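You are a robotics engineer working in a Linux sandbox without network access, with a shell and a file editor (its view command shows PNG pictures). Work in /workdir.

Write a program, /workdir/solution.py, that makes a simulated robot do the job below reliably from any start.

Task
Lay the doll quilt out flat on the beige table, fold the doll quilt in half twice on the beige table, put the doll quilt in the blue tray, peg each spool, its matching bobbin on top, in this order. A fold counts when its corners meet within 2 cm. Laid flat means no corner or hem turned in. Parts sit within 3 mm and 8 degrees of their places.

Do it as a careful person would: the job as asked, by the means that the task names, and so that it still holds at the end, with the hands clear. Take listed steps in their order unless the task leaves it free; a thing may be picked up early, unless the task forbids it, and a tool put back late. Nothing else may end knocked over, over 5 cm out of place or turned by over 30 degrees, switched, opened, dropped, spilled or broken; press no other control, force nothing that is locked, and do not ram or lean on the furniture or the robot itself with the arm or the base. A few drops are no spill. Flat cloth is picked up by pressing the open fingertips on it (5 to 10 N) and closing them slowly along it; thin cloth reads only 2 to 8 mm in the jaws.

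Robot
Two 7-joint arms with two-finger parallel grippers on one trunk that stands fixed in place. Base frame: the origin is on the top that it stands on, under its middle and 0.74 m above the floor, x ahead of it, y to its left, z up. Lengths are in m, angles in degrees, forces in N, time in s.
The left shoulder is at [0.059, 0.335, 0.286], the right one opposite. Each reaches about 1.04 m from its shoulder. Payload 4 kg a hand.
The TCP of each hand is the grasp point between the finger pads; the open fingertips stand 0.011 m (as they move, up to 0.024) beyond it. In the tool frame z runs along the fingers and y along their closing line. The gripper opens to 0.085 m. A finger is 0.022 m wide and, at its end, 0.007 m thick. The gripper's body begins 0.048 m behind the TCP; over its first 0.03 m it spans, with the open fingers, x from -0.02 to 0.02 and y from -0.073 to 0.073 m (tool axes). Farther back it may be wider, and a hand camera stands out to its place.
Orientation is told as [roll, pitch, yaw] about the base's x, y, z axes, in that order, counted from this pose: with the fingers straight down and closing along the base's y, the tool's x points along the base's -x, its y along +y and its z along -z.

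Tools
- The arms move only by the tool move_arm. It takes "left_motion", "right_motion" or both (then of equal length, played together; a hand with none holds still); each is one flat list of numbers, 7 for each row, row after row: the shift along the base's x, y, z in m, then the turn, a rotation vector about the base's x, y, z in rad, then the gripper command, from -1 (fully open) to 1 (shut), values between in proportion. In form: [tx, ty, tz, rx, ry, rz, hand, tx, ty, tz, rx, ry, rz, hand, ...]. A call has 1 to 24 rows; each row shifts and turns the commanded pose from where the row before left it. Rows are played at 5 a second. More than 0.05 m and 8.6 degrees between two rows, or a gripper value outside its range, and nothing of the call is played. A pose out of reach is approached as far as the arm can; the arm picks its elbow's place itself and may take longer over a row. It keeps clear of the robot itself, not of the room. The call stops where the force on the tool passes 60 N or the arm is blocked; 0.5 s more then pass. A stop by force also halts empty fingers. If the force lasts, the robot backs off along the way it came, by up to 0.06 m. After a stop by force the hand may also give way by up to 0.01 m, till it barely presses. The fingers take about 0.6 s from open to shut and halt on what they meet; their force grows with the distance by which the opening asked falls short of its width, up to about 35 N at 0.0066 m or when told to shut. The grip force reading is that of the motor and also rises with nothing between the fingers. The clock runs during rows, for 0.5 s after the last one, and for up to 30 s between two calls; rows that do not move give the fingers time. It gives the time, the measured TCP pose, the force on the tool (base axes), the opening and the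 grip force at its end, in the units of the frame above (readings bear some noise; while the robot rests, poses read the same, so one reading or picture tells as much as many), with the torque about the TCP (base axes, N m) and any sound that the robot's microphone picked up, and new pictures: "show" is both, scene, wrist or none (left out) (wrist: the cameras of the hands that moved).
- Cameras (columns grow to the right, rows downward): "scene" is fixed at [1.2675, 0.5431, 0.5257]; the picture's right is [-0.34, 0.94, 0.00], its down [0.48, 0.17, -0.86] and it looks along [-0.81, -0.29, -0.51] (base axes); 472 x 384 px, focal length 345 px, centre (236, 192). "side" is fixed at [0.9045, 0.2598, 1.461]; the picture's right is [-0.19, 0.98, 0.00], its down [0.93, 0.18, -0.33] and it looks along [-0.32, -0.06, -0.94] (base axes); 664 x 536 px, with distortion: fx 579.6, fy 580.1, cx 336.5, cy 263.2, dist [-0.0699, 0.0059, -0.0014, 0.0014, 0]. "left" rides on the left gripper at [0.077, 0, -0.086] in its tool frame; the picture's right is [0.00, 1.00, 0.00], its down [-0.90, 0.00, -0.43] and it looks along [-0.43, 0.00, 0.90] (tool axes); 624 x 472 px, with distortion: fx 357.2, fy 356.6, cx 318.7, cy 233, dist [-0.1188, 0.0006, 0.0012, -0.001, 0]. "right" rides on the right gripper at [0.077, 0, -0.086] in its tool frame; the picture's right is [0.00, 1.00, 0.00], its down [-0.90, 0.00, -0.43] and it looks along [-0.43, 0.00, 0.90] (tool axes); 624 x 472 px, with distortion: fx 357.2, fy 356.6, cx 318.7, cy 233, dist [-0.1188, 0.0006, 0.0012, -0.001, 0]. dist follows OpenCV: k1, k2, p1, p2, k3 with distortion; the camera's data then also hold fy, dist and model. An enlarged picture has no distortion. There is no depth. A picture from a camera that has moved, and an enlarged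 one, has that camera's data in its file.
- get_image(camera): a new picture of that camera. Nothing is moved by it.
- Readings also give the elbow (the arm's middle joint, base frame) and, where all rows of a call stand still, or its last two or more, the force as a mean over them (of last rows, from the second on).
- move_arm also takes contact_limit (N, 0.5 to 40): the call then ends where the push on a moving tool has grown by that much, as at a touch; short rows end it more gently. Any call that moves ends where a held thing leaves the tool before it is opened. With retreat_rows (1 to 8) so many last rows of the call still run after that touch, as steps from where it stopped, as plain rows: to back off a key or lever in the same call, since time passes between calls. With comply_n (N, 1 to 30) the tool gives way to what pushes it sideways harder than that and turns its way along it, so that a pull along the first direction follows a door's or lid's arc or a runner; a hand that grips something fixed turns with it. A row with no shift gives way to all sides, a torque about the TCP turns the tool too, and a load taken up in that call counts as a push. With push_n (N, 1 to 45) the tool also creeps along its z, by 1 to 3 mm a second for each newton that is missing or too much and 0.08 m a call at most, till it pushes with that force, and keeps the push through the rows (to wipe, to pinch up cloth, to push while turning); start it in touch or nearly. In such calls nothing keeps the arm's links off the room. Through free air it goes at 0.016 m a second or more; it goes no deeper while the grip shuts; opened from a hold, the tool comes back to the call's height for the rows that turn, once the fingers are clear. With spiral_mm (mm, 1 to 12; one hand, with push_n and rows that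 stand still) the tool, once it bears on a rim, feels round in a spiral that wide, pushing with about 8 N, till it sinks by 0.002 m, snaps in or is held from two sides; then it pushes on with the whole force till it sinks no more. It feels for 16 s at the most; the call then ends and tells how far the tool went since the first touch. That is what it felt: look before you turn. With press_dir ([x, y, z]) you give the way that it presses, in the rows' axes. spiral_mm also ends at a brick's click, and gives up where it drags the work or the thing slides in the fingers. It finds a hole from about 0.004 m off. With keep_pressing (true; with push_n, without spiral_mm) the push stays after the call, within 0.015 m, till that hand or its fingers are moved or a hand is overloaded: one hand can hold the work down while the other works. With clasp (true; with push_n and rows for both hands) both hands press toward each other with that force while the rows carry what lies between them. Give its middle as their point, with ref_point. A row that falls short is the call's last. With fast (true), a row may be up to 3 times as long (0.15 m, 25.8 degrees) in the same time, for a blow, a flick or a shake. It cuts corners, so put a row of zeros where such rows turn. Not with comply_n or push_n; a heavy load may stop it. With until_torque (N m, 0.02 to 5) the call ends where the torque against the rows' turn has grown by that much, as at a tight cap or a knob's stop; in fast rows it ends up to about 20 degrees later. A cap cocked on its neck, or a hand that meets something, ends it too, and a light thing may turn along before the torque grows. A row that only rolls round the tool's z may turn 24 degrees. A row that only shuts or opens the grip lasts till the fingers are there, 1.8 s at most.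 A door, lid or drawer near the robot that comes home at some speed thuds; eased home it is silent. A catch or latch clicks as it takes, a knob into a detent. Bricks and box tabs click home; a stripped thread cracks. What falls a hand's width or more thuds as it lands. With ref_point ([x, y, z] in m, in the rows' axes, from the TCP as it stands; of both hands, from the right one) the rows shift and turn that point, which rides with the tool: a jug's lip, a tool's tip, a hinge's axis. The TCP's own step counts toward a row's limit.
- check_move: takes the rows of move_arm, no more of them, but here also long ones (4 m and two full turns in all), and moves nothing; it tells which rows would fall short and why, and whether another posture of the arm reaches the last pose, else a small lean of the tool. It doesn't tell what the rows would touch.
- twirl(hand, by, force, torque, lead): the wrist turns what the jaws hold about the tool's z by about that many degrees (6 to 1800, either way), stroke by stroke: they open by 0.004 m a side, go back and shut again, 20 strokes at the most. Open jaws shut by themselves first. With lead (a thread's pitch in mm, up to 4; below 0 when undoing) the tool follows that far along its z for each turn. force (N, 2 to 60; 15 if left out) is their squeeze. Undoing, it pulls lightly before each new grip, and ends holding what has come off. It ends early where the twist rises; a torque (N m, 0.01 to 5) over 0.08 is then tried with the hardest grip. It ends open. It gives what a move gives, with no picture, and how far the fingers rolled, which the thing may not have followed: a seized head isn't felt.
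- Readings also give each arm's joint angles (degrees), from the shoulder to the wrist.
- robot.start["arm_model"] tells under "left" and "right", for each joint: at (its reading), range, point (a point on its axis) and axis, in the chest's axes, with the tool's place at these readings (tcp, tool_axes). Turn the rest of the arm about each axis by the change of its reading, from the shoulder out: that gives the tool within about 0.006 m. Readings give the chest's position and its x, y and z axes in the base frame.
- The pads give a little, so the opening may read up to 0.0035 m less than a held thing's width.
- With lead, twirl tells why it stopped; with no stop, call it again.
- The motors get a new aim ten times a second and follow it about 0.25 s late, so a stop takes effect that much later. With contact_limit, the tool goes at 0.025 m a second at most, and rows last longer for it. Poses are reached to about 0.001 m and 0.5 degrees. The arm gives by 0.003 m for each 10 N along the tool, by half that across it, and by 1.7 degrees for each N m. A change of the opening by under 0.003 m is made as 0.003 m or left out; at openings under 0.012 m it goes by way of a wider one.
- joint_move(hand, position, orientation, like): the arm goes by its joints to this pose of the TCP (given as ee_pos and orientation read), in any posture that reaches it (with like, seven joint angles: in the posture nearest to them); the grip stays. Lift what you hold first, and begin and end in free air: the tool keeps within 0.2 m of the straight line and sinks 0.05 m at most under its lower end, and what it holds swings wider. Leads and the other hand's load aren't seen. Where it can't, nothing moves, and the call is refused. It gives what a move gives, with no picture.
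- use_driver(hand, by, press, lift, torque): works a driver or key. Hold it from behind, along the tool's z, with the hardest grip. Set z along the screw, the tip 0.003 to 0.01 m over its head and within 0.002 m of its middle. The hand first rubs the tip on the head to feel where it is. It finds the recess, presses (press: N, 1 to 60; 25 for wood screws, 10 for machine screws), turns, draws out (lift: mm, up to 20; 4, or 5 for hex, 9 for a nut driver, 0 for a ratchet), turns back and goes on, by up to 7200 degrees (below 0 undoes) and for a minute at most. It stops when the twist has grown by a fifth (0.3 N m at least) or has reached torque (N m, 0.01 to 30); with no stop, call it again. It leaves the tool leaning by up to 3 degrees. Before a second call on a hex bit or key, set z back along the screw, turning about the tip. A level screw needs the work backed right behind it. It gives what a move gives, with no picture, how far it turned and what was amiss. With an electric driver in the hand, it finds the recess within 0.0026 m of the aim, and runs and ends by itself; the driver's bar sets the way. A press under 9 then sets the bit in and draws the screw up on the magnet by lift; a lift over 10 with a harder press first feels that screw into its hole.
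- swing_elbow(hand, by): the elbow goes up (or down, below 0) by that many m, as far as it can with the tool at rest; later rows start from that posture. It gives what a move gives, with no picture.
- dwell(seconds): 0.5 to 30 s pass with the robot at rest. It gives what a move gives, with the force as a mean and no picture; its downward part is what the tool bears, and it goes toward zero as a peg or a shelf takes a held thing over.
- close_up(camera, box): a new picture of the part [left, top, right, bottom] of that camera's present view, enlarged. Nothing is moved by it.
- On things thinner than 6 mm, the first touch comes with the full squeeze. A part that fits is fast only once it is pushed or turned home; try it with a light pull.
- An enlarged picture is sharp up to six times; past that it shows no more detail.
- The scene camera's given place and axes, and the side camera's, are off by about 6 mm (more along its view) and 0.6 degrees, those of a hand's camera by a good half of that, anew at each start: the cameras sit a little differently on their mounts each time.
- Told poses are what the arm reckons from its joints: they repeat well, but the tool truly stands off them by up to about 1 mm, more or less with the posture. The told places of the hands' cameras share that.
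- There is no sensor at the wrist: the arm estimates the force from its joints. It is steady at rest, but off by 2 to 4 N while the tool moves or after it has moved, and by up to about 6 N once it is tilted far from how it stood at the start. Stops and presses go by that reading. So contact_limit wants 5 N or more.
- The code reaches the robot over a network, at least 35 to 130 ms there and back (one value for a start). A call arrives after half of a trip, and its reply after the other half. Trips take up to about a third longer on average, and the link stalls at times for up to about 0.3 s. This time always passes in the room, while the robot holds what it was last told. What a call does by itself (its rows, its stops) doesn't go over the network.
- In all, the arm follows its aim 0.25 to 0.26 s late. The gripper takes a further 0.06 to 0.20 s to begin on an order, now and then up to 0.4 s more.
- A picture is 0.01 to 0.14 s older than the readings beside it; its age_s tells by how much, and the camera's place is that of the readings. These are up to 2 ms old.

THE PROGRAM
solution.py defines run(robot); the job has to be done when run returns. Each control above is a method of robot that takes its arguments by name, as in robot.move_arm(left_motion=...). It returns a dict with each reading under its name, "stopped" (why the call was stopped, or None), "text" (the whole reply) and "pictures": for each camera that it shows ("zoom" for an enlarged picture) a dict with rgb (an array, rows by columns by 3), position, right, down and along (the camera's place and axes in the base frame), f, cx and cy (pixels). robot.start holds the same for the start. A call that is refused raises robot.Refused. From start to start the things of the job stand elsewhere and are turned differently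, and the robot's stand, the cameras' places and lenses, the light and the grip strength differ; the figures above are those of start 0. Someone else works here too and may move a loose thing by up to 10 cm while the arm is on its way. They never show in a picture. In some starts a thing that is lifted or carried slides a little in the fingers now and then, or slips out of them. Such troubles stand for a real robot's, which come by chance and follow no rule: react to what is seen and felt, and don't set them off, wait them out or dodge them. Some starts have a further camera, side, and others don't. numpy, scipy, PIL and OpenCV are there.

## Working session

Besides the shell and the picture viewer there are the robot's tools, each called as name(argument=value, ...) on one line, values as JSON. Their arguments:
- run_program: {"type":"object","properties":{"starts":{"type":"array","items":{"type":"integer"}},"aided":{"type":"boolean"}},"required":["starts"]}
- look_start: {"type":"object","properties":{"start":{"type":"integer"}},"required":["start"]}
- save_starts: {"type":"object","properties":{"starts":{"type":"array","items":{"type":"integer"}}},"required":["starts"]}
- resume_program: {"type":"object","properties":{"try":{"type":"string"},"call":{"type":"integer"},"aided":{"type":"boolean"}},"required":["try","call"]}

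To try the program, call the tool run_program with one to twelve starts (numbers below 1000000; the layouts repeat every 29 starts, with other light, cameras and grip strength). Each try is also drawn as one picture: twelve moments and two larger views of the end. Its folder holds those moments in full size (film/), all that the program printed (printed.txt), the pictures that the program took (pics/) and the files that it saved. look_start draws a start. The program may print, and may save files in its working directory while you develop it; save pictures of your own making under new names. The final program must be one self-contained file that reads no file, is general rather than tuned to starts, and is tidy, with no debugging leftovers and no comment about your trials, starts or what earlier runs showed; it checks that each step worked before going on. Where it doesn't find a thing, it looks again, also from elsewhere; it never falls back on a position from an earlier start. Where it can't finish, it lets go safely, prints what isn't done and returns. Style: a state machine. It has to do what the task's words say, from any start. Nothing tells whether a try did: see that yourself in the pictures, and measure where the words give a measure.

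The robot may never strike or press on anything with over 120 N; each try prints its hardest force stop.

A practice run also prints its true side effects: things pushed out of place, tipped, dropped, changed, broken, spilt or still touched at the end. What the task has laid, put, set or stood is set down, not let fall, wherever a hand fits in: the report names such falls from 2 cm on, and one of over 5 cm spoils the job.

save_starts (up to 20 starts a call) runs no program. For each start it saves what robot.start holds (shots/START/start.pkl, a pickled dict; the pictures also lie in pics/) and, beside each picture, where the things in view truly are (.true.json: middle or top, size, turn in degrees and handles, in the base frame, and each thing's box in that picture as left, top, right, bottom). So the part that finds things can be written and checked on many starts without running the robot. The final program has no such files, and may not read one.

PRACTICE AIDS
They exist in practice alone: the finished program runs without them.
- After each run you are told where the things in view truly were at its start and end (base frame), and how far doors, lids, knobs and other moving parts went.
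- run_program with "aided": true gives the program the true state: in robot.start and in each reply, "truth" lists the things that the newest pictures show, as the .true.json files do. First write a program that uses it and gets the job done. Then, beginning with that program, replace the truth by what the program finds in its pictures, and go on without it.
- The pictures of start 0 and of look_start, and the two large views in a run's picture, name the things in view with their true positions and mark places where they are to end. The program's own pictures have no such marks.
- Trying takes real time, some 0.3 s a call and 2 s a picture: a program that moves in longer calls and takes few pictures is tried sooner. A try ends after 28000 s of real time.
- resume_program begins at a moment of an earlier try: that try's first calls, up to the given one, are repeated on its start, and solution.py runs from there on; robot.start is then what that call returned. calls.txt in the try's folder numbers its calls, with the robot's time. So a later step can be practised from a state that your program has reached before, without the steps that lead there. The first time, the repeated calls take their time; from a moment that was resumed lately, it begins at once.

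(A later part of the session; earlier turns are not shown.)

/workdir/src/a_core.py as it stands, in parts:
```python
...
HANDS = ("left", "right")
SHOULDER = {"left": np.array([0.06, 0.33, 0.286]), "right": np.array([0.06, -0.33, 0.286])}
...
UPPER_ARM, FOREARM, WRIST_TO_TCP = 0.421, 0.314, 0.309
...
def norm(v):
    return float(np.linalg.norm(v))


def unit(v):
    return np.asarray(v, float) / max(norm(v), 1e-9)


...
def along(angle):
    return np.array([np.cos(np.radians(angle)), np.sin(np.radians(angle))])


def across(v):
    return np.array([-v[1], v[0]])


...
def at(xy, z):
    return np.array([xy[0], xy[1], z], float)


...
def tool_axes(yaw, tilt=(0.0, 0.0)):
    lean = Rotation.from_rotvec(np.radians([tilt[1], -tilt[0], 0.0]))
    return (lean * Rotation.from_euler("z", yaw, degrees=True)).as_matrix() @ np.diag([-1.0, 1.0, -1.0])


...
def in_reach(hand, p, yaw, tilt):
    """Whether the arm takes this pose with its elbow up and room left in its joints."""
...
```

```bash
cd /workdir; cat src/d_quilt.py src/e_scene.py; cat dev/dbg.py dev/r_all.py dev/x3.py dev/r_peg.py dev/fl.sh
```

```text
# ---------------------------------------------------------------------------- the quilt's shape

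QUILT_SIDE, QUILT_TOP = 0.335, 0.003
OUTLINE_STEP = 0.002


@dataclass
class Edge:
    """A nearly straight stretch of the outline, running counterclockwise, and the share of it that is hem."""
    points: np.ndarray
    hem: float

    @property
    def length(self):
        return norm(self.points[-1] - self.points[0])

    @property
    def inward(self):
        return across(unit(self.points[-1] - self.points[0]))

    @property
    def depths(self):
        """How far inside the straight line between its ends each of its points lies."""
        return (self.points - self.points[0]) @ self.inward

    def spots(self, first, last):
        """Its points so far from its first end and so far from its last."""
        walked = (self.points - self.points[0]) @ -across(self.inward)
        return [self.points[abs(walked - distance).argmin()] for distance in (first, self.length - last)]


class Quilt:
    """The quilt as seen from above: its outline, which parts of that are hem, and its long edges."""

    def __init__(self, plan, mask, binding):
        self.plan, self.mask, self.binding = plan, mask, binding
        self.area = mask.sum() * plan.step**2
        self.share = self.area / QUILT_SIDE**2
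        self.centre = plan.points[mask][:, :2].mean(0)
        contours, _ = cv2.findContours(mask.astype(np.uint8), cv2.RETR_EXTERNAL, cv2.CHAIN_APPROX_NONE)
        rim = ndimage.gaussian_filter1d(plan.xy(max(contours, key=len)[::-1, 0]), 1.5, axis=0, mode="wrap")
        walked = np.r_[0, np.cumsum(np.linalg.norm(np.diff(rim, axis=0), axis=1))]
        self.outline = np.stack([np.interp(np.arange(0, walked[-1], OUTLINE_STEP), walked, c) for c in rim.T], 1)
        ahead, behind = (self.direction(*span) for span in ((0, 8), (-8, 0)))
        self.turn = np.degrees(np.angle(ahead / behind))
        inward = self.direction(-3, 3) * 1j
        self.inward = np.c_[inward.real, inward.imag]
        self.hidden = self.outline[~self.probe(plan.seen, -0.007)]
        bound = np.sum([self.probe(binding, depth) for depth in np.arange(0.001, 0.0075, 0.001)], 0) > 1
        self.is_hem = ndimage.median_filter(bound & self.probe(plan.seen, -0.007), 7, mode="wrap")
        self.edges = self.straight_edges()

    def direction(self, start, end):
        """The outline's direction between two offsets from each of its points, as complex numbers."""
        chord = (np.roll(self.outline, -end, 0) - np.roll(self.outline, -start, 0)) @ [1, 1j] + 1e-9
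        return chord / abs(chord)

    def probe(self, mask, depth):
        return sample(mask.astype(np.float32), self.plan.pixel(self.outline + depth * self.inward)) > 0.5

    def inward_at(self, index):
        """The direction from a point of the outline toward the bulk of the cloth near it."""
        near = self.plan.points[self.mask][:, :2] - self.outline[index]
        return unit(near[np.linalg.norm(near, axis=1) < 0.045].mean(0))

    def covers(self, xy):
        return sample(self.mask.astype(np.float32), self.plan.pixel(xy)) > 0.5

    def middle_along(self, xy, direction):
        """How far along a direction the middle of the cloth lies from xy."""
        steps = np.arange(-0.12, 0.12, 0.001)
        covered = steps[self.covers(xy + steps[:, None] * direction)]
        return float(covered.mean()) if len(covered) else 0.0

    def straight_edges(self):
        """The long edges that run between the bends of its convex hull."""
        count = len(self.outline)
        hull = cv2.approxPolyDP(cv2.convexHull(self.outline.astype(np.float32)), 0.006, True)[:, 0]
        bends = np.sort(cKDTree(self.outline).query(hull)[1])
        runs = [np.arange(first, first + (last - first) % count + 1) % count
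                for step in (1, 2, 3) for first, last in zip(bends, np.roll(bends, -step))]
        edges = [Edge(self.outline[run], self.is_hem[run].mean()) for run in runs]
        return [edge for edge in edges if edge.length > 0.22 and edge.depths.min() > -0.018]

    @property
    def box(self):
        """The least rectangle round it, its first axis the one nearer to the table's length."""
        middle, size, angle = cv2.minAreaRect(self.outline.astype(np.float32) * 1000)
        turns = int(np.round((TABLE_YAW - angle) / 90))
        return Rect(np.array(middle) / 1000, angle + 90 * turns, tuple(np.roll(size, turns) / 1000))

    @property
    def flat(self):
        """Whether all four corners and hems lie out at their full length."""
        box = self.box
        corners = box.centre + np.array([[1, 1], [1, -1], [-1, 1], [-1, -1]]) * box.size / 2 @ box.axes
        return bool(min(box.size) > QUILT_SIDE - 0.01 and cKDTree(self.outline).query(corners)[0].max() < 0.014
                    and self.is_hem.mean() > 0.96 and self.share > 0.955)

    def folded(self, times):
        """Whether it is a full rectangle of the size that so many even folds leave."""
        long, short = sorted(self.box.size, reverse=True)
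        half = QUILT_SIDE / 2
        longest, shortest = (QUILT_SIDE + 0.014, half + 0.009) if times == 1 else (half + PAR.get('tol', 0.018), half + 0.009)
        return bool(longest - 0.03 < long < longest and half - 0.014 < short < shortest and self.area > 0.88 * long * short)

    def drift(self, view, xy):
        """How far the cloth round xy lies from where this plan has it, by a closer view.

        None if the view doesn't show the same cloth there.
        """
        close = view.plan(xy, 0.05, QUILT_TOP, 0.001)
        before = sample(self.plan.rgb, self.plan.pixel(View.grid(xy, 0.064, QUILT_TOP, 0.001)))
        before, now = (cv2.GaussianBlur(chroma(rgb), (0, 0), 1.5) for rgb in (before, close.rgb))
        seen = morph(close.seen, cv2.MORPH_ERODE, 3)
        misfit = cv2.matchTemplate(before, now, cv2.TM_SQDIFF, mask=seen.astype(np.uint8)) / max(seen.sum(), 1)
        misfit = cv2.resize(misfit, None, fx=5, fy=5, interpolation=cv2.INTER_CUBIC)
        least, _, pixel, _ = cv2.minMaxLoc(misfit)
        drift = ((misfit.shape[0] - 1) / 2 - np.array(pixel)) * 0.0002
        log('drift', drift.round(4), round(least / now[seen].var(0).sum(), 2))  #DBG
        return drift if least < 0.45 * now[seen].var(0).sum() and abs(drift).max() < 0.013 else None

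    def still_at(self, view, xy):
        """Whether a closer view has cloth and bare table round xy about where this plan has."""
        close = view.plan(xy, 0.05, QUILT_TOP, 0.002)
        return (cloth_like(close.rgb) == self.covers(close.points))[close.seen].mean() > 0.75


def cloth_like(rgb):
    return np.linalg.norm(chroma(rgb) - chroma(TABLE_RGB), axis=-1) > 0.03


def find_quilt(views, near, scene):
    """The quilt in a plan pieced together from these views, or None."""
    points = View.grid(near, 0.4, QUILT_TOP, 0.001)
    plan = Plan(points, np.zeros(points.shape, np.float32), np.zeros(points.shape[:2], bool), 0.001)
    other = np.zeros_like(plan.seen)
    for view in views:
        new = view.sees(points) & ~plan.seen
        plan.rgb[new] = view.colours(points[new])
        plan.seen |= new
        other[new] = scene.shows_things(view, points[new], plan.rgb[new])
    rgb = cv2.GaussianBlur(plan.rgb, (0, 0), 1.0)
    h, s, _ = hsv(rgb)
    usable = morph(plan.seen, cv2.MORPH_ERODE, 2) & on_table(points, 0.004) & ~other
    binding = (abs(wrap(h + 13)) < 9.5) & (s > 0.38) & usable
    cloth = ndimage.binary_fill_holes(morph(cloth_like(rgb) & usable, cv2.MORPH_CLOSE, 2))
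    labels, count = ndimage.label(morph(cloth, cv2.MORPH_OPEN, 2))
    votes = np.bincount(labels[binding], minlength=count + 2)[1:]
    if votes.max() < 150:
        return None
    return Quilt(plan, morph(labels == 1 + votes.argmax(), cv2.MORPH_ERODE, 2), binding)


# ---------------------------------------------------------------------------- the scene

class Scene:
    """Where things were last seen."""

    def __init__(self):
        self.tray = self.stand = self.board = self.quilt = None
        self.parts = {}
        self.pegged = {}
        self.seen_from = {}

    def note_furniture(self, view):
        """Takes over the places that a view shows, where things have moved or it shows them better."""
        for name, find in (("tray", find_tray), ("stand", find_stand), ("board", find_board)):
            old, new = getattr(self, name), find(view)
            if new is None:
                continue
            distance = norm(view.origin - at(new.centre, 0.0))
            if old is not None:
                new.angle = old.angle + (new.angle - old.angle + 90) % 180 - 90
            if old is None or distance < self.seen_from[name] + 0.02 or norm(new.centre - old.centre) > 0.015:
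                log(name, new.centre.round(4), new.angle, true_rect(dict(tray='blue tray', stand='peg stand', board='')[name]))  #DBG
                setattr(self, name, new)
                self.seen_from[name] = distance

    def shows_things(self, view, points, rgb):
        """Which of these points on the table have the stand, the board or the tray before them."""
        covered = np.zeros(len(points), bool)
        for rect, top in ((self.stand, STAND_TOP), (self.board, BOARD_TOP), (self.tray, TRAY_RIM)):
            if rect is not None:
                raised = view.origin + (points - view.origin) * (1 - top / view.origin[2])
                within = np.minimum(rect.distance(points), rect.distance(raised)) < 0.01
                if rect is self.tray:
                    within &= tray_blue(rgb) | (rect.distance(raised) > -0.012)
                covered |= within
        return covered

    def obstacles(self, without=None, cloth=True):
        """Points on everything that a hand has to keep clear of."""
        points = [part.body() for key, part in self.parts.items() if key != without]
        if self.tray is not None:
            points.append([at(xy, z) for xy in self.tray.rim(0.006) for z in (TRAY_RIM, TRAY_RIM / 2)])
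        if self.board is not None:
            rim = Rect(self.board.centre, self.board.angle, np.add(BOARD_SIZE, 0.012))
            points.append([at(xy, BOARD_TOP - 0.002) for xy in rim.grid(0.006)])
        if self.stand is not None:
            points.append([at(xy, STAND_TOP) for xy in self.stand.grid(0.006)])
            for index, xy in enumerate(peg_places(self.stand)):
                points.append([at(xy, z) for z in np.arange(PEG_TOP + 0.004, 0, -0.005)])
                if index in self.pegged.values():
                    points.append(Part("spool", None, at(xy, PEG_TOP - 0.006)).body())
        if cloth and self.quilt is not None:
            points.append([at(xy, 0.015) for xy in self.quilt.outline[::3]])
        return np.vstack([np.zeros((0, 3))] + [np.reshape(p, (-1, 3)) for p in points])

    def work_area(self):
        """A free square of the quilt's size on the table, as near as may be to where both hands reach best."""
        best = (SHOULDER["left"][:2] + SHOULDER["right"][:2]) / 2 + 0.38 * U - 0.14 * V
        fixed = np.vstack([rect.rim(0.01) for rect in (self.tray, self.stand, self.board) if rect is not None])

        def cost(area):
            room = Rect(area.centre, area.angle, (QUILT_SIDE, QUILT_SIDE + 0.06)).distance(fixed).min()
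            return norm(area.centre - best) + 0.003 * abs(area.angle - TABLE_YAW) - 2 * min(room, 0.035) - 6 * min(room, 0.01)

        return min((Rect(best + u * U + v * V, TABLE_YAW + turn, (QUILT_SIDE, QUILT_SIDE))
                    for u in np.arange(-0.06, 0.081, 0.005) for v in np.arange(-0.04, 0.161, 0.02)
                    for turn in (0, -10, 10, -20, 20)), key=cost)


import pickle, time, traceback
PAR = {}
_LOG = open('log.txt', 'w'); _S = dict(n=0, truth=None, t=0, t0=time.time(), hard=0, calls=0)
def log(*a): print('%6.1f' % _S['t'], *a, file=_LOG, flush=True)
def keep(view, hand):
    _S['n'] += 1; name = 'v%03d_%s' % (_S['n'], hand)
    pic = dict(view.picture); ok, png = cv2.imencode('.png', pic.pop('rgb')[..., ::-1]); open(name + '.png', 'wb').write(png.tobytes())
    pickle.dump((pic, view.tcp, view.tool, view.gap, view.mount, view.cast, _S['truth']), open(name + '.pkl', 'wb'))
    log('   pic', name)
def T(name):
    return (_S.get('all') or {}).get(name)
def true_top(key):
    t = T(key[0] + (' quilting spool' if key[1] == 'spool' else ' bobbin'))
    return t and (t['centre'][:2], t['foot_top_z'], t['tilt'])
def true_rect(name):
    t = T(name); return t and (t['centre'][:2], t['yaw'])
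def true_over(self, part):
    if not _S.get('all'): return None
    s = T('peg stand'); t = true_top((part.colour, part.kind))
    pegs = peg_places(Rect(np.array(s['centre'][:2]), s['yaw'], STAND_SIZE))
    return min((np.round((np.array(t[0]) - p) * 1000, 1) for p in pegs), key=norm), t[1:]
def qtruth():
    q = T('doll quilt')
    if not q: return ''
    C = np.array(q['own_corners']); D = np.linalg.norm(C[:, None] - C[None], axis=-1)
    uv = [(int(round(c[:2] @ U * 1000)), int(round(c[:2] @ V * 1000)), int(round(c[2] * 1000))) for c in C]
    pairs = min(max(D[0, 1], D[2, 3]), max(D[0, 3], D[1, 2]))
    return 'Q %s open %.2f top %.3f pair %.0f all %.0f' % (uv, q['lies_open'], q['top_z'], pairs * 1000, D.max() * 1000)
def mark(tag, arms):
    log('  ', tag, 'gaps', [arms.gap(h) for h in HANDS], 'Fz', [arms.read[h + '_ft_force'][2] for h in HANDS], qtruth())
def enter(state):
    a = _S['job'].arms
    log('== %s  real %.0f calls %d' % (state.name, time.time() - _S['t0'], _S['calls']), 'j3', [a.joints(h)[2] for h in HANDS], 'elbow v %.3f' % (np.array(a.read['left_elbow'][:2]) @ V))
    job = _S['job']; q = job.scene.quilt
    pickle.dump((state.name, job.eyes.mounts, job.eyes.cast, {k: (vars(v) if hasattr(v, '__dict__') else v) for k, v in vars(job.scene).items() if k in ('tray', 'stand', 'board')},
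                 {k: vars(v) for k, v in job.scene.parts.items()}, job.scene.pegged, job.cloth.area and vars(job.cloth.area), job.arms.grip), open('state_%03d.pkl' % _S['calls'], 'wb'))
    if PAR.get('stop') and PAR['stop'](state): raise StopIteration
def show(q):
    if q is None: return log('quilt None')
    log('quilt area %.3f flat %s box %s %.1f' % (q.area / QUILT_SIDE**2, q.flat, np.round(q.box.size, 4), q.box.angle),
        'hem %.2f' % q.is_hem.mean(), qtruth())
    P = q.plan; im = np.ascontiguousarray(P.rgb[..., ::-1].clip(0, 255).astype(np.uint8))
    px = lambda p: tuple(np.round(P.pixel(p)).astype(int).tolist())
    for p in q.outline: cv2.circle(im, px(p), 0, (0, 0, 0), -1)
    for p in q.outline[q.is_hem]: cv2.circle(im, px(p), 1, (0, 255, 0), -1)
    for e in q.edges: cv2.line(im, px(e.points[0]), px(e.points[-1]), (255, 0, 0), 1)
    for c in (T('doll quilt') or {}).get('own_corners', []): cv2.drawMarker(im, px(np.array(c)), (0, 0, 255), 0, 9, 2)
    c = np.array(px(q.centre)).clip(260, im.shape[0] - 260)
    cv2.imwrite('q%03d.jpg' % _S['n'], im[c[1] - 260:c[1] + 260, c[0] - 260:c[0] + 260][::-1])
class Spy:
    def __init__(s, robot):
        s._r = robot; s.start = robot.start; s.Refused = robot.Refused; s.seen(robot.start)
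    def seen(s, r):
        _S['t'] = r.get('time_s', _S['t'])
        if r.get('truth'):
            _S['truth'] = r['truth']; _S.setdefault('all', {}).update({t['name']: t for t in r['truth']})
    def __getattr__(s, name):
        def call(**k):
            r = getattr(s._r, name)(**k); s.seen(r); _S['calls'] += 1
            if 'left_elbow' in r and np.array(r['left_elbow'][:2]) @ V > 0.225: log('   ELBOW v %.3f' % (np.array(r['left_elbow'][:2]) @ V), r['left_ee_pos'], r['left_joint angles'])
            if r.get('stopped') and 'as much as was asked' not in r['stopped'] or 0: log('   STOP', r['stopped'][:150])
            return r
        return call
def start_no():
    import os, re
    m = re.search(r'start(\d+)', os.getcwd()); return int(m.group(1)) if m else -1
def go(robot, state=None, setup=None):
    job = _S['job'] = Job(Spy(robot))
    try:
        if setup: setup(job)
        job.run(*([state] if state else []))
    except StopIteration: log('STOPPED by harness')
    except Exception: log(traceback.format_exc()); print(traceback.format_exc()[-600:])
    log('END real %.0f calls %d' % (time.time() - _S['t0'], _S['calls']), qtruth())
def restore(job, path):
    import glob
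    name, mounts, cast, rects, parts, pegged, area, grip = pickle.load(open(glob.glob(path)[0], 'rb'))
    job.eyes.mounts, job.eyes.cast = mounts, cast
    for k, v in rects.items(): setattr(job.scene, k, v and Rect(**v))
    job.scene.parts = {k: Part(**v) for k, v in parts.items()}; job.scene.pegged = pegged
    job.cloth.area = area and Rect(**area); job.arms.grip = grip; job.scene.seen_from = {k: 0.45 for k in rects}
    return State[name]
def corners():
    return np.array(T('doll quilt')['own_corners'])[:, :2]

def run(robot):
    TRIES.update({State.FLATTEN: 14, State.FOLD_ONCE: 2, State.FOLD_TWICE: 2, State.STOW: 2, State.PEG: 7})
    PAR.update(rel=start_no() % 2, tol=0.03)
    go(robot)

def trial(job, q, push, w, n, du=0.0, undo=True):
    cl, arms = job.cloth, job.arms
    C = corners(); box = q.box; mid = box.centre + (C.mean(0) - box.centre) @ box.axes[0] * box.axes[0] + du * box.axes[0]
    P = {h: Pinch(way["p"][:2], way["yaw"], w, splay(0.128)[h]) for h, way in pair(mid, 0.0, box.angle + 90, 0.128).items()}
    if arms.pos('left')[2] > 0.15:
        arms.move({h: [dict(p=at(p.xy + s * 0.1 * V, 0.17), yaw=p.yaw, tilt=leaning(p.yaw, p.lean), gap=w)] for (h, p), s in zip(P.items(), (1, -1))})
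    arms.move({h: [dict(p=at(p.xy, 0.06), yaw=p.yaw, tilt=leaning(p.yaw, p.lean), gap=w), dict(p=at(p.xy, 0.036))] for h, p in P.items()})
    arms.move({h: [dict(p=at(p.xy, 0.005))] for h, p in P.items()}, step=0.005, contact_limit=6)
    arms.play({h: [[0, 0, 0, 0, 0, 0, arms.grip[h]]] * 3 for h in HANDS}, push_n=push)
    C0 = corners(); t = _S['t']; z0 = [arms.pos(h)[2] for h in HANDS]
    arms.play({h: [[0, 0, 0, 0, 0, 0, g] for g in np.linspace(arms.grip[h], 1, n + 1)[1:]] + [[0, 0, 0, 0, 0, 0, 1]] for h in HANDS}, push_n=push)
    C1 = corners()
    log('TRIAL push', push, 'w', w, 'n', n, 'z', z0, 'dt %.1f' % (_S['t'] - t), 'gaps', [arms.gap(h) for h in HANDS], 'moved u', ((C1 - C0) @ U * 1000).round(), 'v', ((C1 - C0) @ V * 1000).round())
    if undo:
        arms.play({h: [[0, 0, 0, 0, 0, 0, g] for g in np.linspace(1, grip_command(w + 0.004), n + 1)[1:]] for h in HANDS}, push_n=push)
        arms.move({h: [dict(p=at(arms.pos(h), 0.06))] for h in HANDS}); mark('undone', arms)
def run(robot):
    job = _S['job'] = Job(Spy(robot)); s = start_no()
    restore(job, '/workdir/runs/028_start%d/state_%03d.pkl' % (s, {18: 138, 11: 105}[s]))
    q = job.cloth.look()
    for push, w, n in ((20, 0.06, 4), (12, 0.06, 4), (4, 0.06, 4), (30, 0.05, 4), (12, 0.05, 1), (12, 0.05, 12), (20, 0.04, 4), (7, 0.04, 4)):
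        trial(job, q, push, w, n)

def run(robot):
    robot = Spy(robot)
    arms = Arms(robot); eyes = Eyes(arms); scene = Scene(); ph = PartHandler(arms, eyes, scene)
    def survey():
        scene.parts = {}
        for u, v in ((0.66, -0.27), (0.50, -0.2)):
            view = eyes.look_down('left', U * u + V * v, 0.44, -135)
            if u > 0.6:
                scene.note_stand(find_stand(view, view.origin)); scene.board = find_board(view, view.origin)
            for p in find_parts(view, view.origin, 0.32):
                k = (p.colour, p.kind)
                if p.colour and k not in done and (k not in scene.parts or (p.upright and not scene.parts[k].upright)): scene.parts[k] = p
        log(scene.parts)
    done = []
    survey()
    for i, colour in enumerate(('orange', 'teal')):
        for kind in ('spool', 'bobbin'):
            for attempt in range(2):
                try:
                    if not scene.parts[colour, kind].upright: break
                    hold, part = ph.pick((colour, kind))
                    if ph.peg(hold, i): done.append((colour, kind)); break
                    ph.set_down(hold, ph.free_spot([U * u + V * -0.2 for u in (0.5, 0.4, 0.3)]))
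                except (Mishap, KeyError) as e:
                    log('MISHAP', e); arms.go('left', dict(p=at(arms.pos('left'), 0.15))); survey()
    eyes.look_down('left', scene.stand.centre + 0.06 * across(along(scene.stand.angle)), 0.25)
    log('DONE', done)
#!/bin/bash
# compact story of each try of a run number
for d in /workdir/runs/$1_*; do echo -n "$(basename $d): "; python3 - $d/log.txt <<'PY'
import sys,re
out=[]
for l in open(sys.argv[1]):
    m=re.search(r'quilt area (\S+) flat (\S+) box \[(\S+)\s+(\S+)\s*\].*pair (\d+) all (\d+)',l) or re.search(r'quilt area (\S+) flat (\S+) box \[(\S+)\s+(\S+)\s*\]',l)
    if m:
        out.append(m.group(1)[:4].lstrip('0')+('F' if m.group(2)=='True' else ''))
        if st in('FOLD_TWICE','STOW','CHECK_TRAY'): out.append('[%.0fx%.0f %s]'%(float(m.group(3))*1e3,float(m.group(4))*1e3,m.group(5 if st=='FOLD_TWICE' else 6) if m.lastindex>4 else ''))
    m=re.search(r'== (\S+).*calls (\d+)',l)
    if m:
        if m.group(1)!='FLATTEN' and (not out or m.group(1)!=st): out.append(m.group(1)+'@'+m.group(2))
        st=m.group(1)
    m=re.search(r'SPREAD (\S+) (\S+)',l)
    if m: out.append('L(%s,%s)'%(m.group(1).lstrip('0'),m.group(2)))
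    if 'DRAPE' in l: out.append('D')
    if 'SMOOTH' in l: out.append('S')
    if 'MISHAP' in l: out.append('<%s>'%l.split('MISHAP')[1].strip()[:60])
    if 'Traceback' in l: out.append('CRASH')
    if 'ELBOW' in l: out.append('ELBOW')
    if 'END' in l: out.append(l.split('Q')[0].strip())
print(' '.join(out))
PY
done
```

View /workdir/start0/pics/000_side.png

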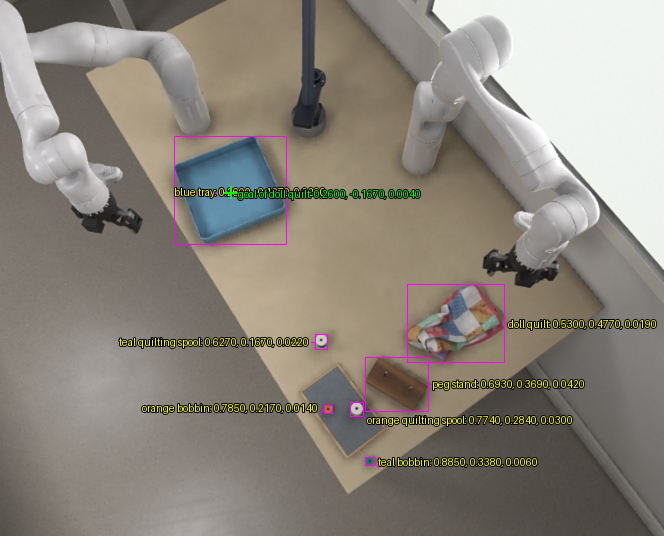

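```bash
cd /workdir; grep -h "STOP" runs/02[6-9]*/log.txt | cut -c8-200 | sed 's/[0-9]\+/N/g' | sort | uniq -c | sort -rn | head -20; tail -20 runs/029_start18/log.txt | cut -c1-260; ls runs/029_start18; sed -n 1,5p runs/028_start18/calls.txt | cut -c1-300
```

```text
      3    STOP stopped in row N (left hand): the held thing left the tool; the commanded pose is now the measured one
      2    STOP stopped in row N (right hand): the held thing left the tool; the commanded pose is now the measured one
      1    STOP stopped in row N (left hand): the force on the tool passed its limit at N N (the readings are from after the stop) (hand on the other arm); the comma
      1    STOP stopped in row N (left hand): the arm was blocked (hand on the other arm); the commanded pose is now the measured one
 285.9    pic v001_right
 285.9 quilt area 0.498 flat False box [0.3396 0.1683] 45.0 hem 0.67 Q [(252, -249, 1), (587, -250, 1), (590, -252, 4), (252, -252, 4)] open 0.52 top 0.013 pair 4 all 338
 308.1 TRIAL push 20 w 0.06 n 4 z [np.float64(0.0212), np.float64(0.0204)] dt 11.8 gaps [0.0059, 0.0032] moved u [ 29. -27. -28.  28.] v [-2. -3. -3.  1.]
 324.9    STOP stopped in row 1 (left hand): the held thing left the tool; the commanded pose is now the measured one
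calls.txt
film
film.png
log.txt
pics
printed.txt
q001.jpg
solution.py
v001_right.pkl
v001_right.png
1 4.2 s move_arm
2 4.2 s get_image
3 7.5 s move_arm
4 7.6 s get_image
5 12.9 s move_arm
```

```bash
cd /workdir; sed -n '/== FOLD_TWICE/,$p' runs/028_start11/log.txt | cut -c1-250 | head -60
```

```text
 222.0 == FOLD_TWICE  real 751 calls 105 j3 [13.3, 22.5] elbow v 0.066
 226.1    pic v027_right
 226.1 quilt area 0.496 flat False box [0.3416 0.1681] 45.7 hem 0.67 Q [(603, -252, 1), (269, -251, 1), (262, -248, 1), (593, -249, 1)] open 0.51 top 0.015 pair 11 all 341
 231.2    pic v028_left
 231.2 drift [ 0.0016 -0.0032] 0.13
 231.2    pic v029_right
 231.2 drift [ 0.0018 -0.0004] 0.01
 234.1    touch gaps [0.0604, 0.0604] Fz [1.3, 0.4] Q [(603, -251, 1), (270, -252, 1), (262, -248, 1), (593, -249, 1)] open 0.52 top 0.014 pair 11 all 341
 241.8    closed gaps [0.0056, 0.006] Fz [6.9, 6.4] Q [(573, -255, 1), (299, -251, 1), (291, -250, 1), (575, -244, 1)] open 0.43 top 0.022 pair 11 all 284
 241.8 fold2 (np.float64(0.341632080078125), np.float64(0.1681046905517578)) 45.680274963378906 [('left', np.float64(-8.0), array([ 0.42914311, -0.109248  ]), array([315.5,   6.1,  -5.7])), ('right', np.float64(10.0), array([ 0.43338575, -0.23228458]
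 247.3    carried gaps [0.0027, 0.0032] Fz [-0.5, -0.8] Q [(347, -45, 46), (354, -44, 57), (356, -37, 40), (360, -45, 38)] open 0.06 top 0.209 pair 13 all 20
 251.1    carried gaps [0.0027, 0.0032] Fz [-1.1, 0.4] Q [(338, -82, 3), (348, -78, 2), (352, -65, 5), (355, -64, 4)] open 0.24 top 0.036 pair 11 all 25
 254.6    released gaps [0.0299, 0.0299] Fz [0.1, -1.0] Q [(338, -82, 3), (348, -78, 2), (352, -65, 5), (355, -64, 4)] open 0.27 top 0.032 pair 11 all 25
 254.6 == STOW  real 885 calls 117 j3 [11.8, 24.8] elbow v -0.042
 258.6    pic v030_right
 258.6 quilt area 0.259 flat False box [0.1739 0.1757] 50.5 hem 0.52 Q [(338, -82, 3), (348, -78, 2), (352, -65, 5), (355, -64, 4)] open 0.27 top 0.032 pair 11 all 25
 261.0    pic v031_right
 261.0 tray [ 0.2372 -0.13  ] 156.0 ([0.238, -0.13], 66.0)
 264.1    pic v032_left
 264.1 drift [-0.0052 -0.0062] 0.15
 264.1    pic v033_right
 264.1 drift [ 0.     -0.0014] 0.1
 266.6    touch gaps [0.0503, 0.05] Fz [1.6, 1.0] Q [(338, -82, 3), (348, -78, 2), (352, -65, 4), (355, -64, 4)] open 0.27 top 0.034 pair 11 all 25
 274.0    closed gaps [0.0032, 0.0065] Fz [7.9, 8.1] Q [(339, -93, 1), (344, -100, 2), (350, -80, 6), (354, -77, 5)] open 0.24 top 0.030 pair 9 all 25
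 283.9    STOP stopped in row 20 (left hand): the arm was blocked (hand on the other arm); the commanded pose is now the measured one
 283.9 MISHAP stopped in row 20 (left hand): the arm was blocked (hand on the other arm); the commanded pose is now the measured one
 285.1    STOP stopped in row 4 (left hand): the force on the tool passed its limit at 60 N (the readings are from after the stop) (hand on the other arm); the comma
 289.8    released gaps [0.0408, 0.0399] Fz [-1.5, -0.4] Q [(156, -298, 5), (103, -250, 6), (129, -278, 5), (135, -281, 5)] open 0.14 top 0.069 pair 39 all 72
 289.8 == STOW  real 1054 calls 132 j3 [-3.5, 11.9] elbow v 0.059
 297.7    pic v034_right
 300.0    pic v035_right
 300.0 quilt area 0.064 flat False box [0.0735 0.1153] 66.0 hem 0.20 Q [(156, -298, 5), (103, -250, 6), (129, -278, 5), (135, -281, 5)] open 0.14 top 0.069 pair 39 all 72
 300.0 == FLATTEN  real 1069 calls 137 j3 [47.9, 8.1] elbow v 0.050
 308.3    pic v036_left
 308.3 tray [ 0.235  -0.1315] 156.0 ([0.237, -0.132], 66.0)
 308.3 quilt area 0.071 flat False box [0.0826 0.1148] 66.1 hem 0.40 Q [(156, -298, 5), (103, -250, 6), (129, -278, 5), (135, -281, 5)] open 0.14 top 0.069 pair 39 all 72
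 308.3 DRAPE 0 0.126 -0.228
 313.3    pic v037_left
 313.3 drift [-0.002   0.0044] 0.34
 315.7    touch gaps [0.05, 0.0852] Fz [1.0, -1.5] Q [(156, -305, 10), (104, -245, 11), (129, -276, 5), (135, -279, 5)] open 0.14 top 0.078 pair 41 all 79
 318.9    closed gaps [0.0024, 0.0852] Fz [7.4, -1.5] Q [(159, -306, 5), (98, -238, 13), (122, -273, 4), (128, -278, 5)] open 0.14 top 0.085 pair 43 all 91
 324.4    hanging gaps [0.0024, 0.0852] Fz [-3.2, -1.5] Q [(704, -21, 248), (618, 0, 393), (671, -29, 391), (715, -22, 255)] open 0.10 top 0.467 pair 60 all 170
 332.3    released gaps [0.05, 0.0852] Fz [-2.2, -1.5] Q [(491, -267, 5), (333, -305, 4), (371, -348, 1), (494, -269, 1)] open 0.32 top 0.038 pair 57 all 165
 332.3 == FLATTEN  real 1174 calls 148 j3 [39.5, 46.1] elbow v -0.073
 339.3    pic v038_right
 339.3 tray [0.4012 0.3078] 176.0 ([0.404, 0.309], 86.0)
 339.3 quilt area 0.288 flat False box [0.2262 0.1695] 76.5 hem 0.37 Q [(491, -267, 5), (333, -305, 4), (371, -348, 1), (494, -269, 1)] open 0.32 top 0.038 pair 57 all 165
 339.3 DRAPE 0 0.453 -0.257
 347.3    pic v039_left
 347.3 drift [ 0.0004 -0.0046] 0.12
 350.6    touch gaps [0.05, 0.0852] Fz [1.8, -1.6] Q [(493, -267, 1), (332, -305, 4), (371, -348, 1), (497, -269, 0)] open 0.32 top 0.038 pair 57 all 169
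 358.2    closed gaps [0.0041, 0.0852] Fz [8.0, -1.5] Q [(471, -269, 1), (333, -305, 2), (375, -346, 1), (474, -272, 0)] open 0.30 top 0.036 pair 59 all 145
 364.6    hanging gaps [0.002, 0.0852] Fz [-1.1, -1.4] Q [(685, 125, 431), (696, 191, 180), (663, 190, 174), (694, 100, 423)] open 0.13 top 0.465 pair 34 all 267
 369.3    SHORT left [0.4064 0.0897 0.0583] [ 3.99e-01  1.01e-01  4.00e-02  1.80e+02 -0.00e+00 -0.00e+00] [39.6, 34.8, 7.0, 112.4, -7.5, 31.4, -27.2] time_s: 369.3
left_ee_pos: [0.4064, 0.0897, 0.0583]
left_orientation: [0.9, 1.6, 179.6]
left_ft_force: [2.7, -9.9, 32.3]
left_moment: [-0.17, 0.01, 0.04]
left_finger_gap: 0.0048
left_finger_force: 25.5
```

```bash
cd /workdir; cat > dev/kin.py <<'EOF'
exec(open('/workdir/src/a_core.py').read())
def wrist(hand, p, yaw, tilt):
    A = tool_axes(yaw, tilt); f = A[:, 2]
    w = p - WRIST_TO_TCP * f - SHOULDER[hand]; far, out = norm(w), norm(w[:2])
    slope = np.arctan2(w[2], out) - np.arccos(np.clip((far**2 + FOREARM**2 - UPPER_ARM**2) / (2 * far * FOREARM), -1, 1))
    fore = at(unit(w[:2]) * np.cos(slope), np.sin(slope))
    bend = unit(np.cross(f, fore)); elb = at(-across(unit(w[:2])), 0)
    j5 = np.degrees(np.arctan2(np.cross(elb, bend) @ fore, elb @ bend))
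    j7 = np.degrees(np.arctan2(bend @ A[:, 0], bend @ A[:, 1]))
    return 'far %.2f out %.2f j5 %4.0f j6 %4.0f j7 %4.0f %s' % (far, out, j5, np.degrees(np.arccos(fore @ f)), j7, 'ok' if in_reach(hand, p, yaw, tilt) else 'NO')
def ppair(middle, z, direction, trail=0.0, flip=0):
    return {h: (at(middle + s * 0.064 * along(direction), z), direction + flip, -s * 9 * along(direction) - trail * along(direction - 90)) for h, s in zip(HANDS, (1, -1))}
def show(tag, pp): print('%-22s' % tag, ' | '.join(wrist(h, *pp[h]) for h in HANDS))
if __name__ == '__main__':
    print(wrist('left', np.array([0.4548, 0.5577, 0.2797]), 0, (0, 0)), 'true j7 -138.6;', wrist('right', np.array([0.4988, -0.3355, 0.2438]), 0, (0, 0)))
    c = 0.422 * U - 0.182 * V
    for flip in (0, 180):
        for ang in (70, 85, 100):
            print('fold2 flip', flip, 'angle', ang); fw = along(ang - 90)
            show('pinch', ppair(c - 0.0 * V, 0.02, 135, 0, flip)); show('lift', ppair(c, 0.22, 135, 0, flip))
            for d, z, t in ((-0.14, 0.22, 0), (-0.14, 0.19, 35), (0, 0.065, 35), (0.04, 0.04, 35), (0.09, 0.14, 35)):
                show('%s' % ((d, z, t),), ppair(c + d * fw, z, ang, t, flip))
    for tu, tv in ((0.02, -0.31), (0.02, -0.23), (0.09, -0.27)):
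        for ang in (115, 135, 160):
            print('stow', tu, tv, ang); fw = along(ang - 90); t0 = tu * U + tv * V
            for d, z, t in ((-0.07, 0.24, 35), (-0.04, 0.155, 30), (0.07, 0.047, 15)):
                show('%s' % ((d, z, t),), ppair(t0 + d * fw, z, ang, t))
EOF
python3 dev/kin.py
```

```text
far 0.55 out 0.46 j5    0 j6   74 j7 -150 ok true j7 -138.6; far 0.51 out 0.44 j5    0 j6   66 j7  179 NO
fold2 flip 0 angle 70
pinch                  far 0.30 out 0.30 j5  -53 j6    5 j7   82 ok | far 0.61 out 0.61 j5   11 j6   55 j7   82 ok
lift                   far 0.38 out 0.30 j5   -6 j6   47 j7   33 ok | far 0.66 out 0.61 j5    9 j6   81 j7   87 ok
(-0.14, 0.22, 0)       far 0.36 out 0.27 j5  -10 j6   58 j7  114 ok | far 0.54 out 0.48 j5    1 j6   56 j7  176 NO
(-0.14, 0.19, 35)      far 0.47 out 0.44 j5   -2 j6   84 j7  102 ok | far 0.55 out 0.53 j5   39 j6   69 j7  138 NO
(0, 0.065, 35)         far 0.58 out 0.58 j5   -4 j6   84 j7  100 ok | far 0.60 out 0.60 j5   36 j6   70 j7  126 ok
(0.04, 0.04, 35)       far 0.62 out 0.62 j5   -4 j6   88 j7   99 ok | far 0.62 out 0.62 j5   34 j6   73 j7  125 ok
(0.09, 0.14, 35)       far 0.68 out 0.67 j5   -4 j6  108 j7   97 NO | far 0.66 out 0.66 j5   31 j6   88 j7  131 ok
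fold2 flip 0 angle 85
pinch                  far 0.30 out 0.30 j5  -53 j6    5 j7   82 ok | far 0.61 out 0.61 j5   11 j6   55 j7   82 ok
lift                   far 0.38 out 0.30 j5   -6 j6   47 j7   33 ok | far 0.66 out 0.61 j5    9 j6   81 j7   87 ok
(-0.14, 0.22, 0)       far 0.34 out 0.24 j5  -11 j6   55 j7   93 ok | far 0.51 out 0.46 j5    4 j6   55 j7  154 ok
(-0.14, 0.19, 35)      far 0.44 out 0.42 j5  -10 j6   80 j7   92 ok | far 0.57 out 0.55 j5   33 j6   79 j7  128 ok
(0, 0.065, 35)         far 0.56 out 0.56 j5  -10 j6   80 j7   93 ok | far 0.65 out 0.65 j5   29 j6   84 j7  121 ok
(0.04, 0.04, 35)       far 0.60 out 0.60 j5  -10 j6   83 j7   92 ok | far 0.68 out 0.68 j5   28 j6   89 j7  122 ok
(0.09, 0.14, 35)       far 0.65 out 0.65 j5  -10 j6  102 j7   89 ok | far 0.73 out 0.72 j5   29 j6  113 j7  132 NO
fold2 flip 0 angle 100
pinch                  far 0.30 out 0.30 j5  -53 j6    5 j7   82 ok | far 0.61 out 0.61 j5   11 j6   55 j7   82 ok
lift                   far 0.38 out 0.30 j5   -6 j6   47 j7   33 ok | far 0.66 out 0.61 j5    9 j6   81 j7   87 ok
(-0.14, 0.22, 0)       far 0.33 out 0.22 j5  -10 j6   51 j7   67 NO | far 0.50 out 0.44 j5    8 j6   56 j7  132 ok
(-0.14, 0.19, 35)      far 0.42 out 0.39 j5  -18 j6   76 j7   83 ok | far 0.60 out 0.58 j5   26 j6   89 j7  117 ok
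(0, 0.065, 35)         far 0.52 out 0.52 j5  -16 j6   73 j7   87 ok | far 0.70 out 0.70 j5   23 j6  100 j7  115 ok
(0.04, 0.04, 35)       far 0.56 out 0.56 j5  -15 j6   76 j7   87 ok | far 0.74 out 0.74 j5   25 j6  117 j7  122 NO
(0.09, 0.14, 35)       far 0.62 out 0.61 j5  -14 j6   95 j7   83 ok | far 0.79 out 0.78 j5   26 j6  124 j7  124 NO
fold2 flip 180 angle 70
pinch                  far 0.30 out 0.30 j5  -53 j6    5 j7  -98 ok | far 0.61 out 0.61 j5   11 j6   55 j7  -98 ok
lift                   far 0.38 out 0.30 j5   -6 j6   47 j7 -147 ok | far 0.66 out 0.61 j5    9 j6   81 j7  -93 ok
(-0.14, 0.22, 0)       far 0.36 out 0.27 j5  -10 j6   58 j7  -66 ok | far 0.54 out 0.48 j5    1 j6   56 j7   -4 ok
(-0.14, 0.19, 35)      far 0.47 out 0.44 j5   -2 j6   84 j7  -78 ok | far 0.55 out 0.53 j5   39 j6   69 j7  -42 ok
(0, 0.065, 35)         far 0.58 out 0.58 j5   -4 j6   84 j7  -80 ok | far 0.60 out 0.60 j5   36 j6   70 j7  -54 ok
(0.04, 0.04, 35)       far 0.62 out 0.62 j5   -4 j6   88 j7  -81 ok | far 0.62 out 0.62 j5   34 j6   73 j7  -55 ok
(0.09, 0.14, 35)       far 0.68 out 0.67 j5   -4 j6  108 j7  -83 NO | far 0.66 out 0.66 j5   31 j6   88 j7  -49 ok
fold2 flip 180 angle 85
pinch                  far 0.30 out 0.30 j5  -53 j6    5 j7  -98 ok | far 0.61 out 0.61 j5   11 j6   55 j7  -98 ok
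lift                   far 0.38 out 0.30 j5   -6 j6   47 j7 -147 ok | far 0.66 out 0.61 j5    9 j6   81 j7  -93 ok
(-0.14, 0.22, 0)       far 0.34 out 0.24 j5  -11 j6   55 j7  -87 ok | far 0.51 out 0.46 j5    4 j6   55 j7  -26 ok
(-0.14, 0.19, 35)      far 0.44 out 0.42 j5  -10 j6   80 j7  -88 ok | far 0.57 out 0.55 j5   33 j6   79 j7  -52 ok
(0, 0.065, 35)         far 0.56 out 0.56 j5  -10 j6   80 j7  -87 ok | far 0.65 out 0.65 j5   29 j6   84 j7  -59 ok
(0.04, 0.04, 35)       far 0.60 out 0.60 j5  -10 j6   83 j7  -88 ok | far 0.68 out 0.68 j5   28 j6   89 j7  -58 ok
(0.09, 0.14, 35)       far 0.65 out 0.65 j5  -10 j6  102 j7  -91 ok | far 0.73 out 0.72 j5   29 j6  113 j7  -48 NO
fold2 flip 180 angle 100
pinch                  far 0.30 out 0.30 j5  -53 j6    5 j7  -98 ok | far 0.61 out 0.61 j5   11 j6   55 j7  -98 ok
lift                   far 0.38 out 0.30 j5   -6 j6   47 j7 -147 ok | far 0.66 out 0.61 j5    9 j6   81 j7  -93 ok
(-0.14, 0.22, 0)       far 0.33 out 0.22 j5  -10 j6   51 j7 -113 NO | far 0.50 out 0.44 j5    8 j6   56 j7  -48 ok
(-0.14, 0.19, 35)      far 0.42 out 0.39 j5  -18 j6   76 j7  -97 ok | far 0.60 out 0.58 j5   26 j6   89 j7  -63 ok
(0, 0.065, 35)         far 0.52 out 0.52 j5  -16 j6   73 j7  -93 ok | far 0.70 out 0.70 j5   23 j6  100 j7  -65 ok
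(0.04, 0.04, 35)       far 0.56 out 0.56 j5  -15 j6   76 j7  -93 ok | far 0.74 out 0.74 j5   25 j6  117 j7  -58 NO
(0.09, 0.14, 35)       far 0.62 out 0.61 j5  -14 j6   95 j7  -97 ok | far 0.79 out 0.78 j5   26 j6  124 j7  -56 NO
stow 0.02 -0.31 115
(-0.07, 0.24, 35)      far 0.49 out 0.45 j5  -43 j6   58 j7   29 ok | far 0.38 out 0.32 j5    1 j6   85 j7   77 ok
(-0.04, 0.155, 30)     far 0.47 out 0.45 j5  -44 j6   48 j7   37 ok | far 0.36 out 0.33 j5    3 j6   66 j7   76 ok
(0.07, 0.047, 15)      far 0.46 out 0.45 j5  -32 j6   32 j7   38 ok | far 0.37 out 0.37 j5    9 j6   40 j7   71 ok
stow 0.02 -0.31 135
(-0.07, 0.24, 35)      far 0.47 out 0.42 j5  -47 j6   41 j7   12 ok | far 0.40 out 0.35 j5   -6 j6   85 j7   68 ok
(-0.04, 0.155, 30)     far 0.44 out 0.42 j5  -51 j6   32 j7   22 ok | far 0.38 out 0.36 j5   -4 j6   68 j7   69 ok
(0.07, 0.047, 15)      far 0.41 out 0.40 j5  -39 j6   19 j7   21 ok | far 0.39 out 0.39 j5    4 j6   43 j7   65 ok
stow 0.02 -0.31 160
(-0.07, 0.24, 35)      far 0.46 out 0.41 j5  -33 j6   23 j7  -28 ok | far 0.42 out 0.36 j5  -14 j6   84 j7   57 ok
(-0.04, 0.155, 30)     far 0.43 out 0.41 j5  -42 j6   15 j7  -16 ok | far 0.39 out 0.37 j5  -12 j6   68 j7   59 ok
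(0.07, 0.047, 15)      far 0.38 out 0.38 j5  -18 j6    7 j7  -34 ok | far 0.40 out 0.40 j5   -2 j6   45 j7   56 ok
stow 0.02 -0.23 115
(-0.07, 0.24, 35)      far 0.43 out 0.37 j5  -46 j6   52 j7   31 ok | far 0.35 out 0.29 j5    9 j6   82 j7   87 ok
(-0.04, 0.155, 30)     far 0.40 out 0.37 j5  -50 j6   41 j7   42 ok | far 0.32 out 0.30 j5   10 j6   62 j7   84 ok
(0.07, 0.047, 15)      far 0.38 out 0.38 j5  -44 j6   23 j7   49 ok | far 0.34 out 0.33 j5   16 j6   35 j7   76 ok
stow 0.02 -0.23 135
(-0.07, 0.24, 35)      far 0.40 out 0.35 j5  -51 j6   36 j7   13 ok | far 0.38 out 0.32 j5    2 j6   85 j7   78 ok
(-0.04, 0.155, 30)     far 0.37 out 0.34 j5  -61 j6   26 j7   30 ok | far 0.36 out 0.33 j5    3 j6   66 j7   77 ok
(0.07, 0.047, 15)      far 0.33 out 0.33 j5  -67 j6   12 j7   46 ok | far 0.37 out 0.37 j5    9 j6   40 j7   71 ok
stow 0.02 -0.23 160
(-0.07, 0.24, 35)      far 0.40 out 0.34 j5  -30 j6   16 j7  -35 ok | far 0.41 out 0.35 j5   -7 j6   86 j7   66 ok
(-0.04, 0.155, 30)     far 0.36 out 0.34 j5  -56 j6    8 j7   -7 ok | far 0.38 out 0.36 j5   -5 j6   68 j7   67 ok
(0.07, 0.047, 15)      far 0.31 out 0.31 j5 -172 j6    2 j7  113 ok | far 0.40 out 0.39 j5    3 j6   44 j7   64 ok
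stow 0.09 -0.27 115
(-0.07, 0.24, 35)      far 0.45 out 0.40 j5  -43 j6   60 j7   38 ok | far 0.42 out 0.37 j5    8 j6   86 j7   86 ok
(-0.04, 0.155, 30)     far 0.42 out 0.40 j5  -44 j6   48 j7   47 ok | far 0.40 out 0.38 j5    9 j6   69 j7   83 ok
(0.07, 0.047, 15)      far 0.41 out 0.41 j5  -37 j6   30 j7   51 ok | far 0.42 out 0.41 j5   12 j6   45 j7   79 ok
stow 0.09 -0.27 135
(-0.07, 0.24, 35)      far 0.41 out 0.36 j5  -49 j6   44 j7   22 ok | far 0.45 out 0.40 j5   -0 j6   89 j7   75 ok
(-0.04, 0.155, 30)     far 0.38 out 0.36 j5  -56 j6   34 j7   35 ok | far 0.43 out 0.41 j5    1 j6   72 j7   75 ok
(0.07, 0.047, 15)      far 0.36 out 0.35 j5  -53 j6   17 j7   45 ok | far 0.45 out 0.44 j5    7 j6   50 j7   71 ok
stow 0.09 -0.27 160
(-0.07, 0.24, 35)      far 0.40 out 0.34 j5  -45 j6   23 j7  -10 ok | far 0.47 out 0.43 j5  -10 j6   90 j7   62 ok
(-0.04, 0.155, 30)     far 0.36 out 0.34 j5  -65 j6   15 j7   13 ok | far 0.45 out 0.43 j5   -8 j6   74 j7   63 ok
(0.07, 0.047, 15)      far 0.32 out 0.31 j5  -96 j6    5 j7   52 ok | far 0.47 out 0.46 j5    1 j6   53 j7   60 ok
```

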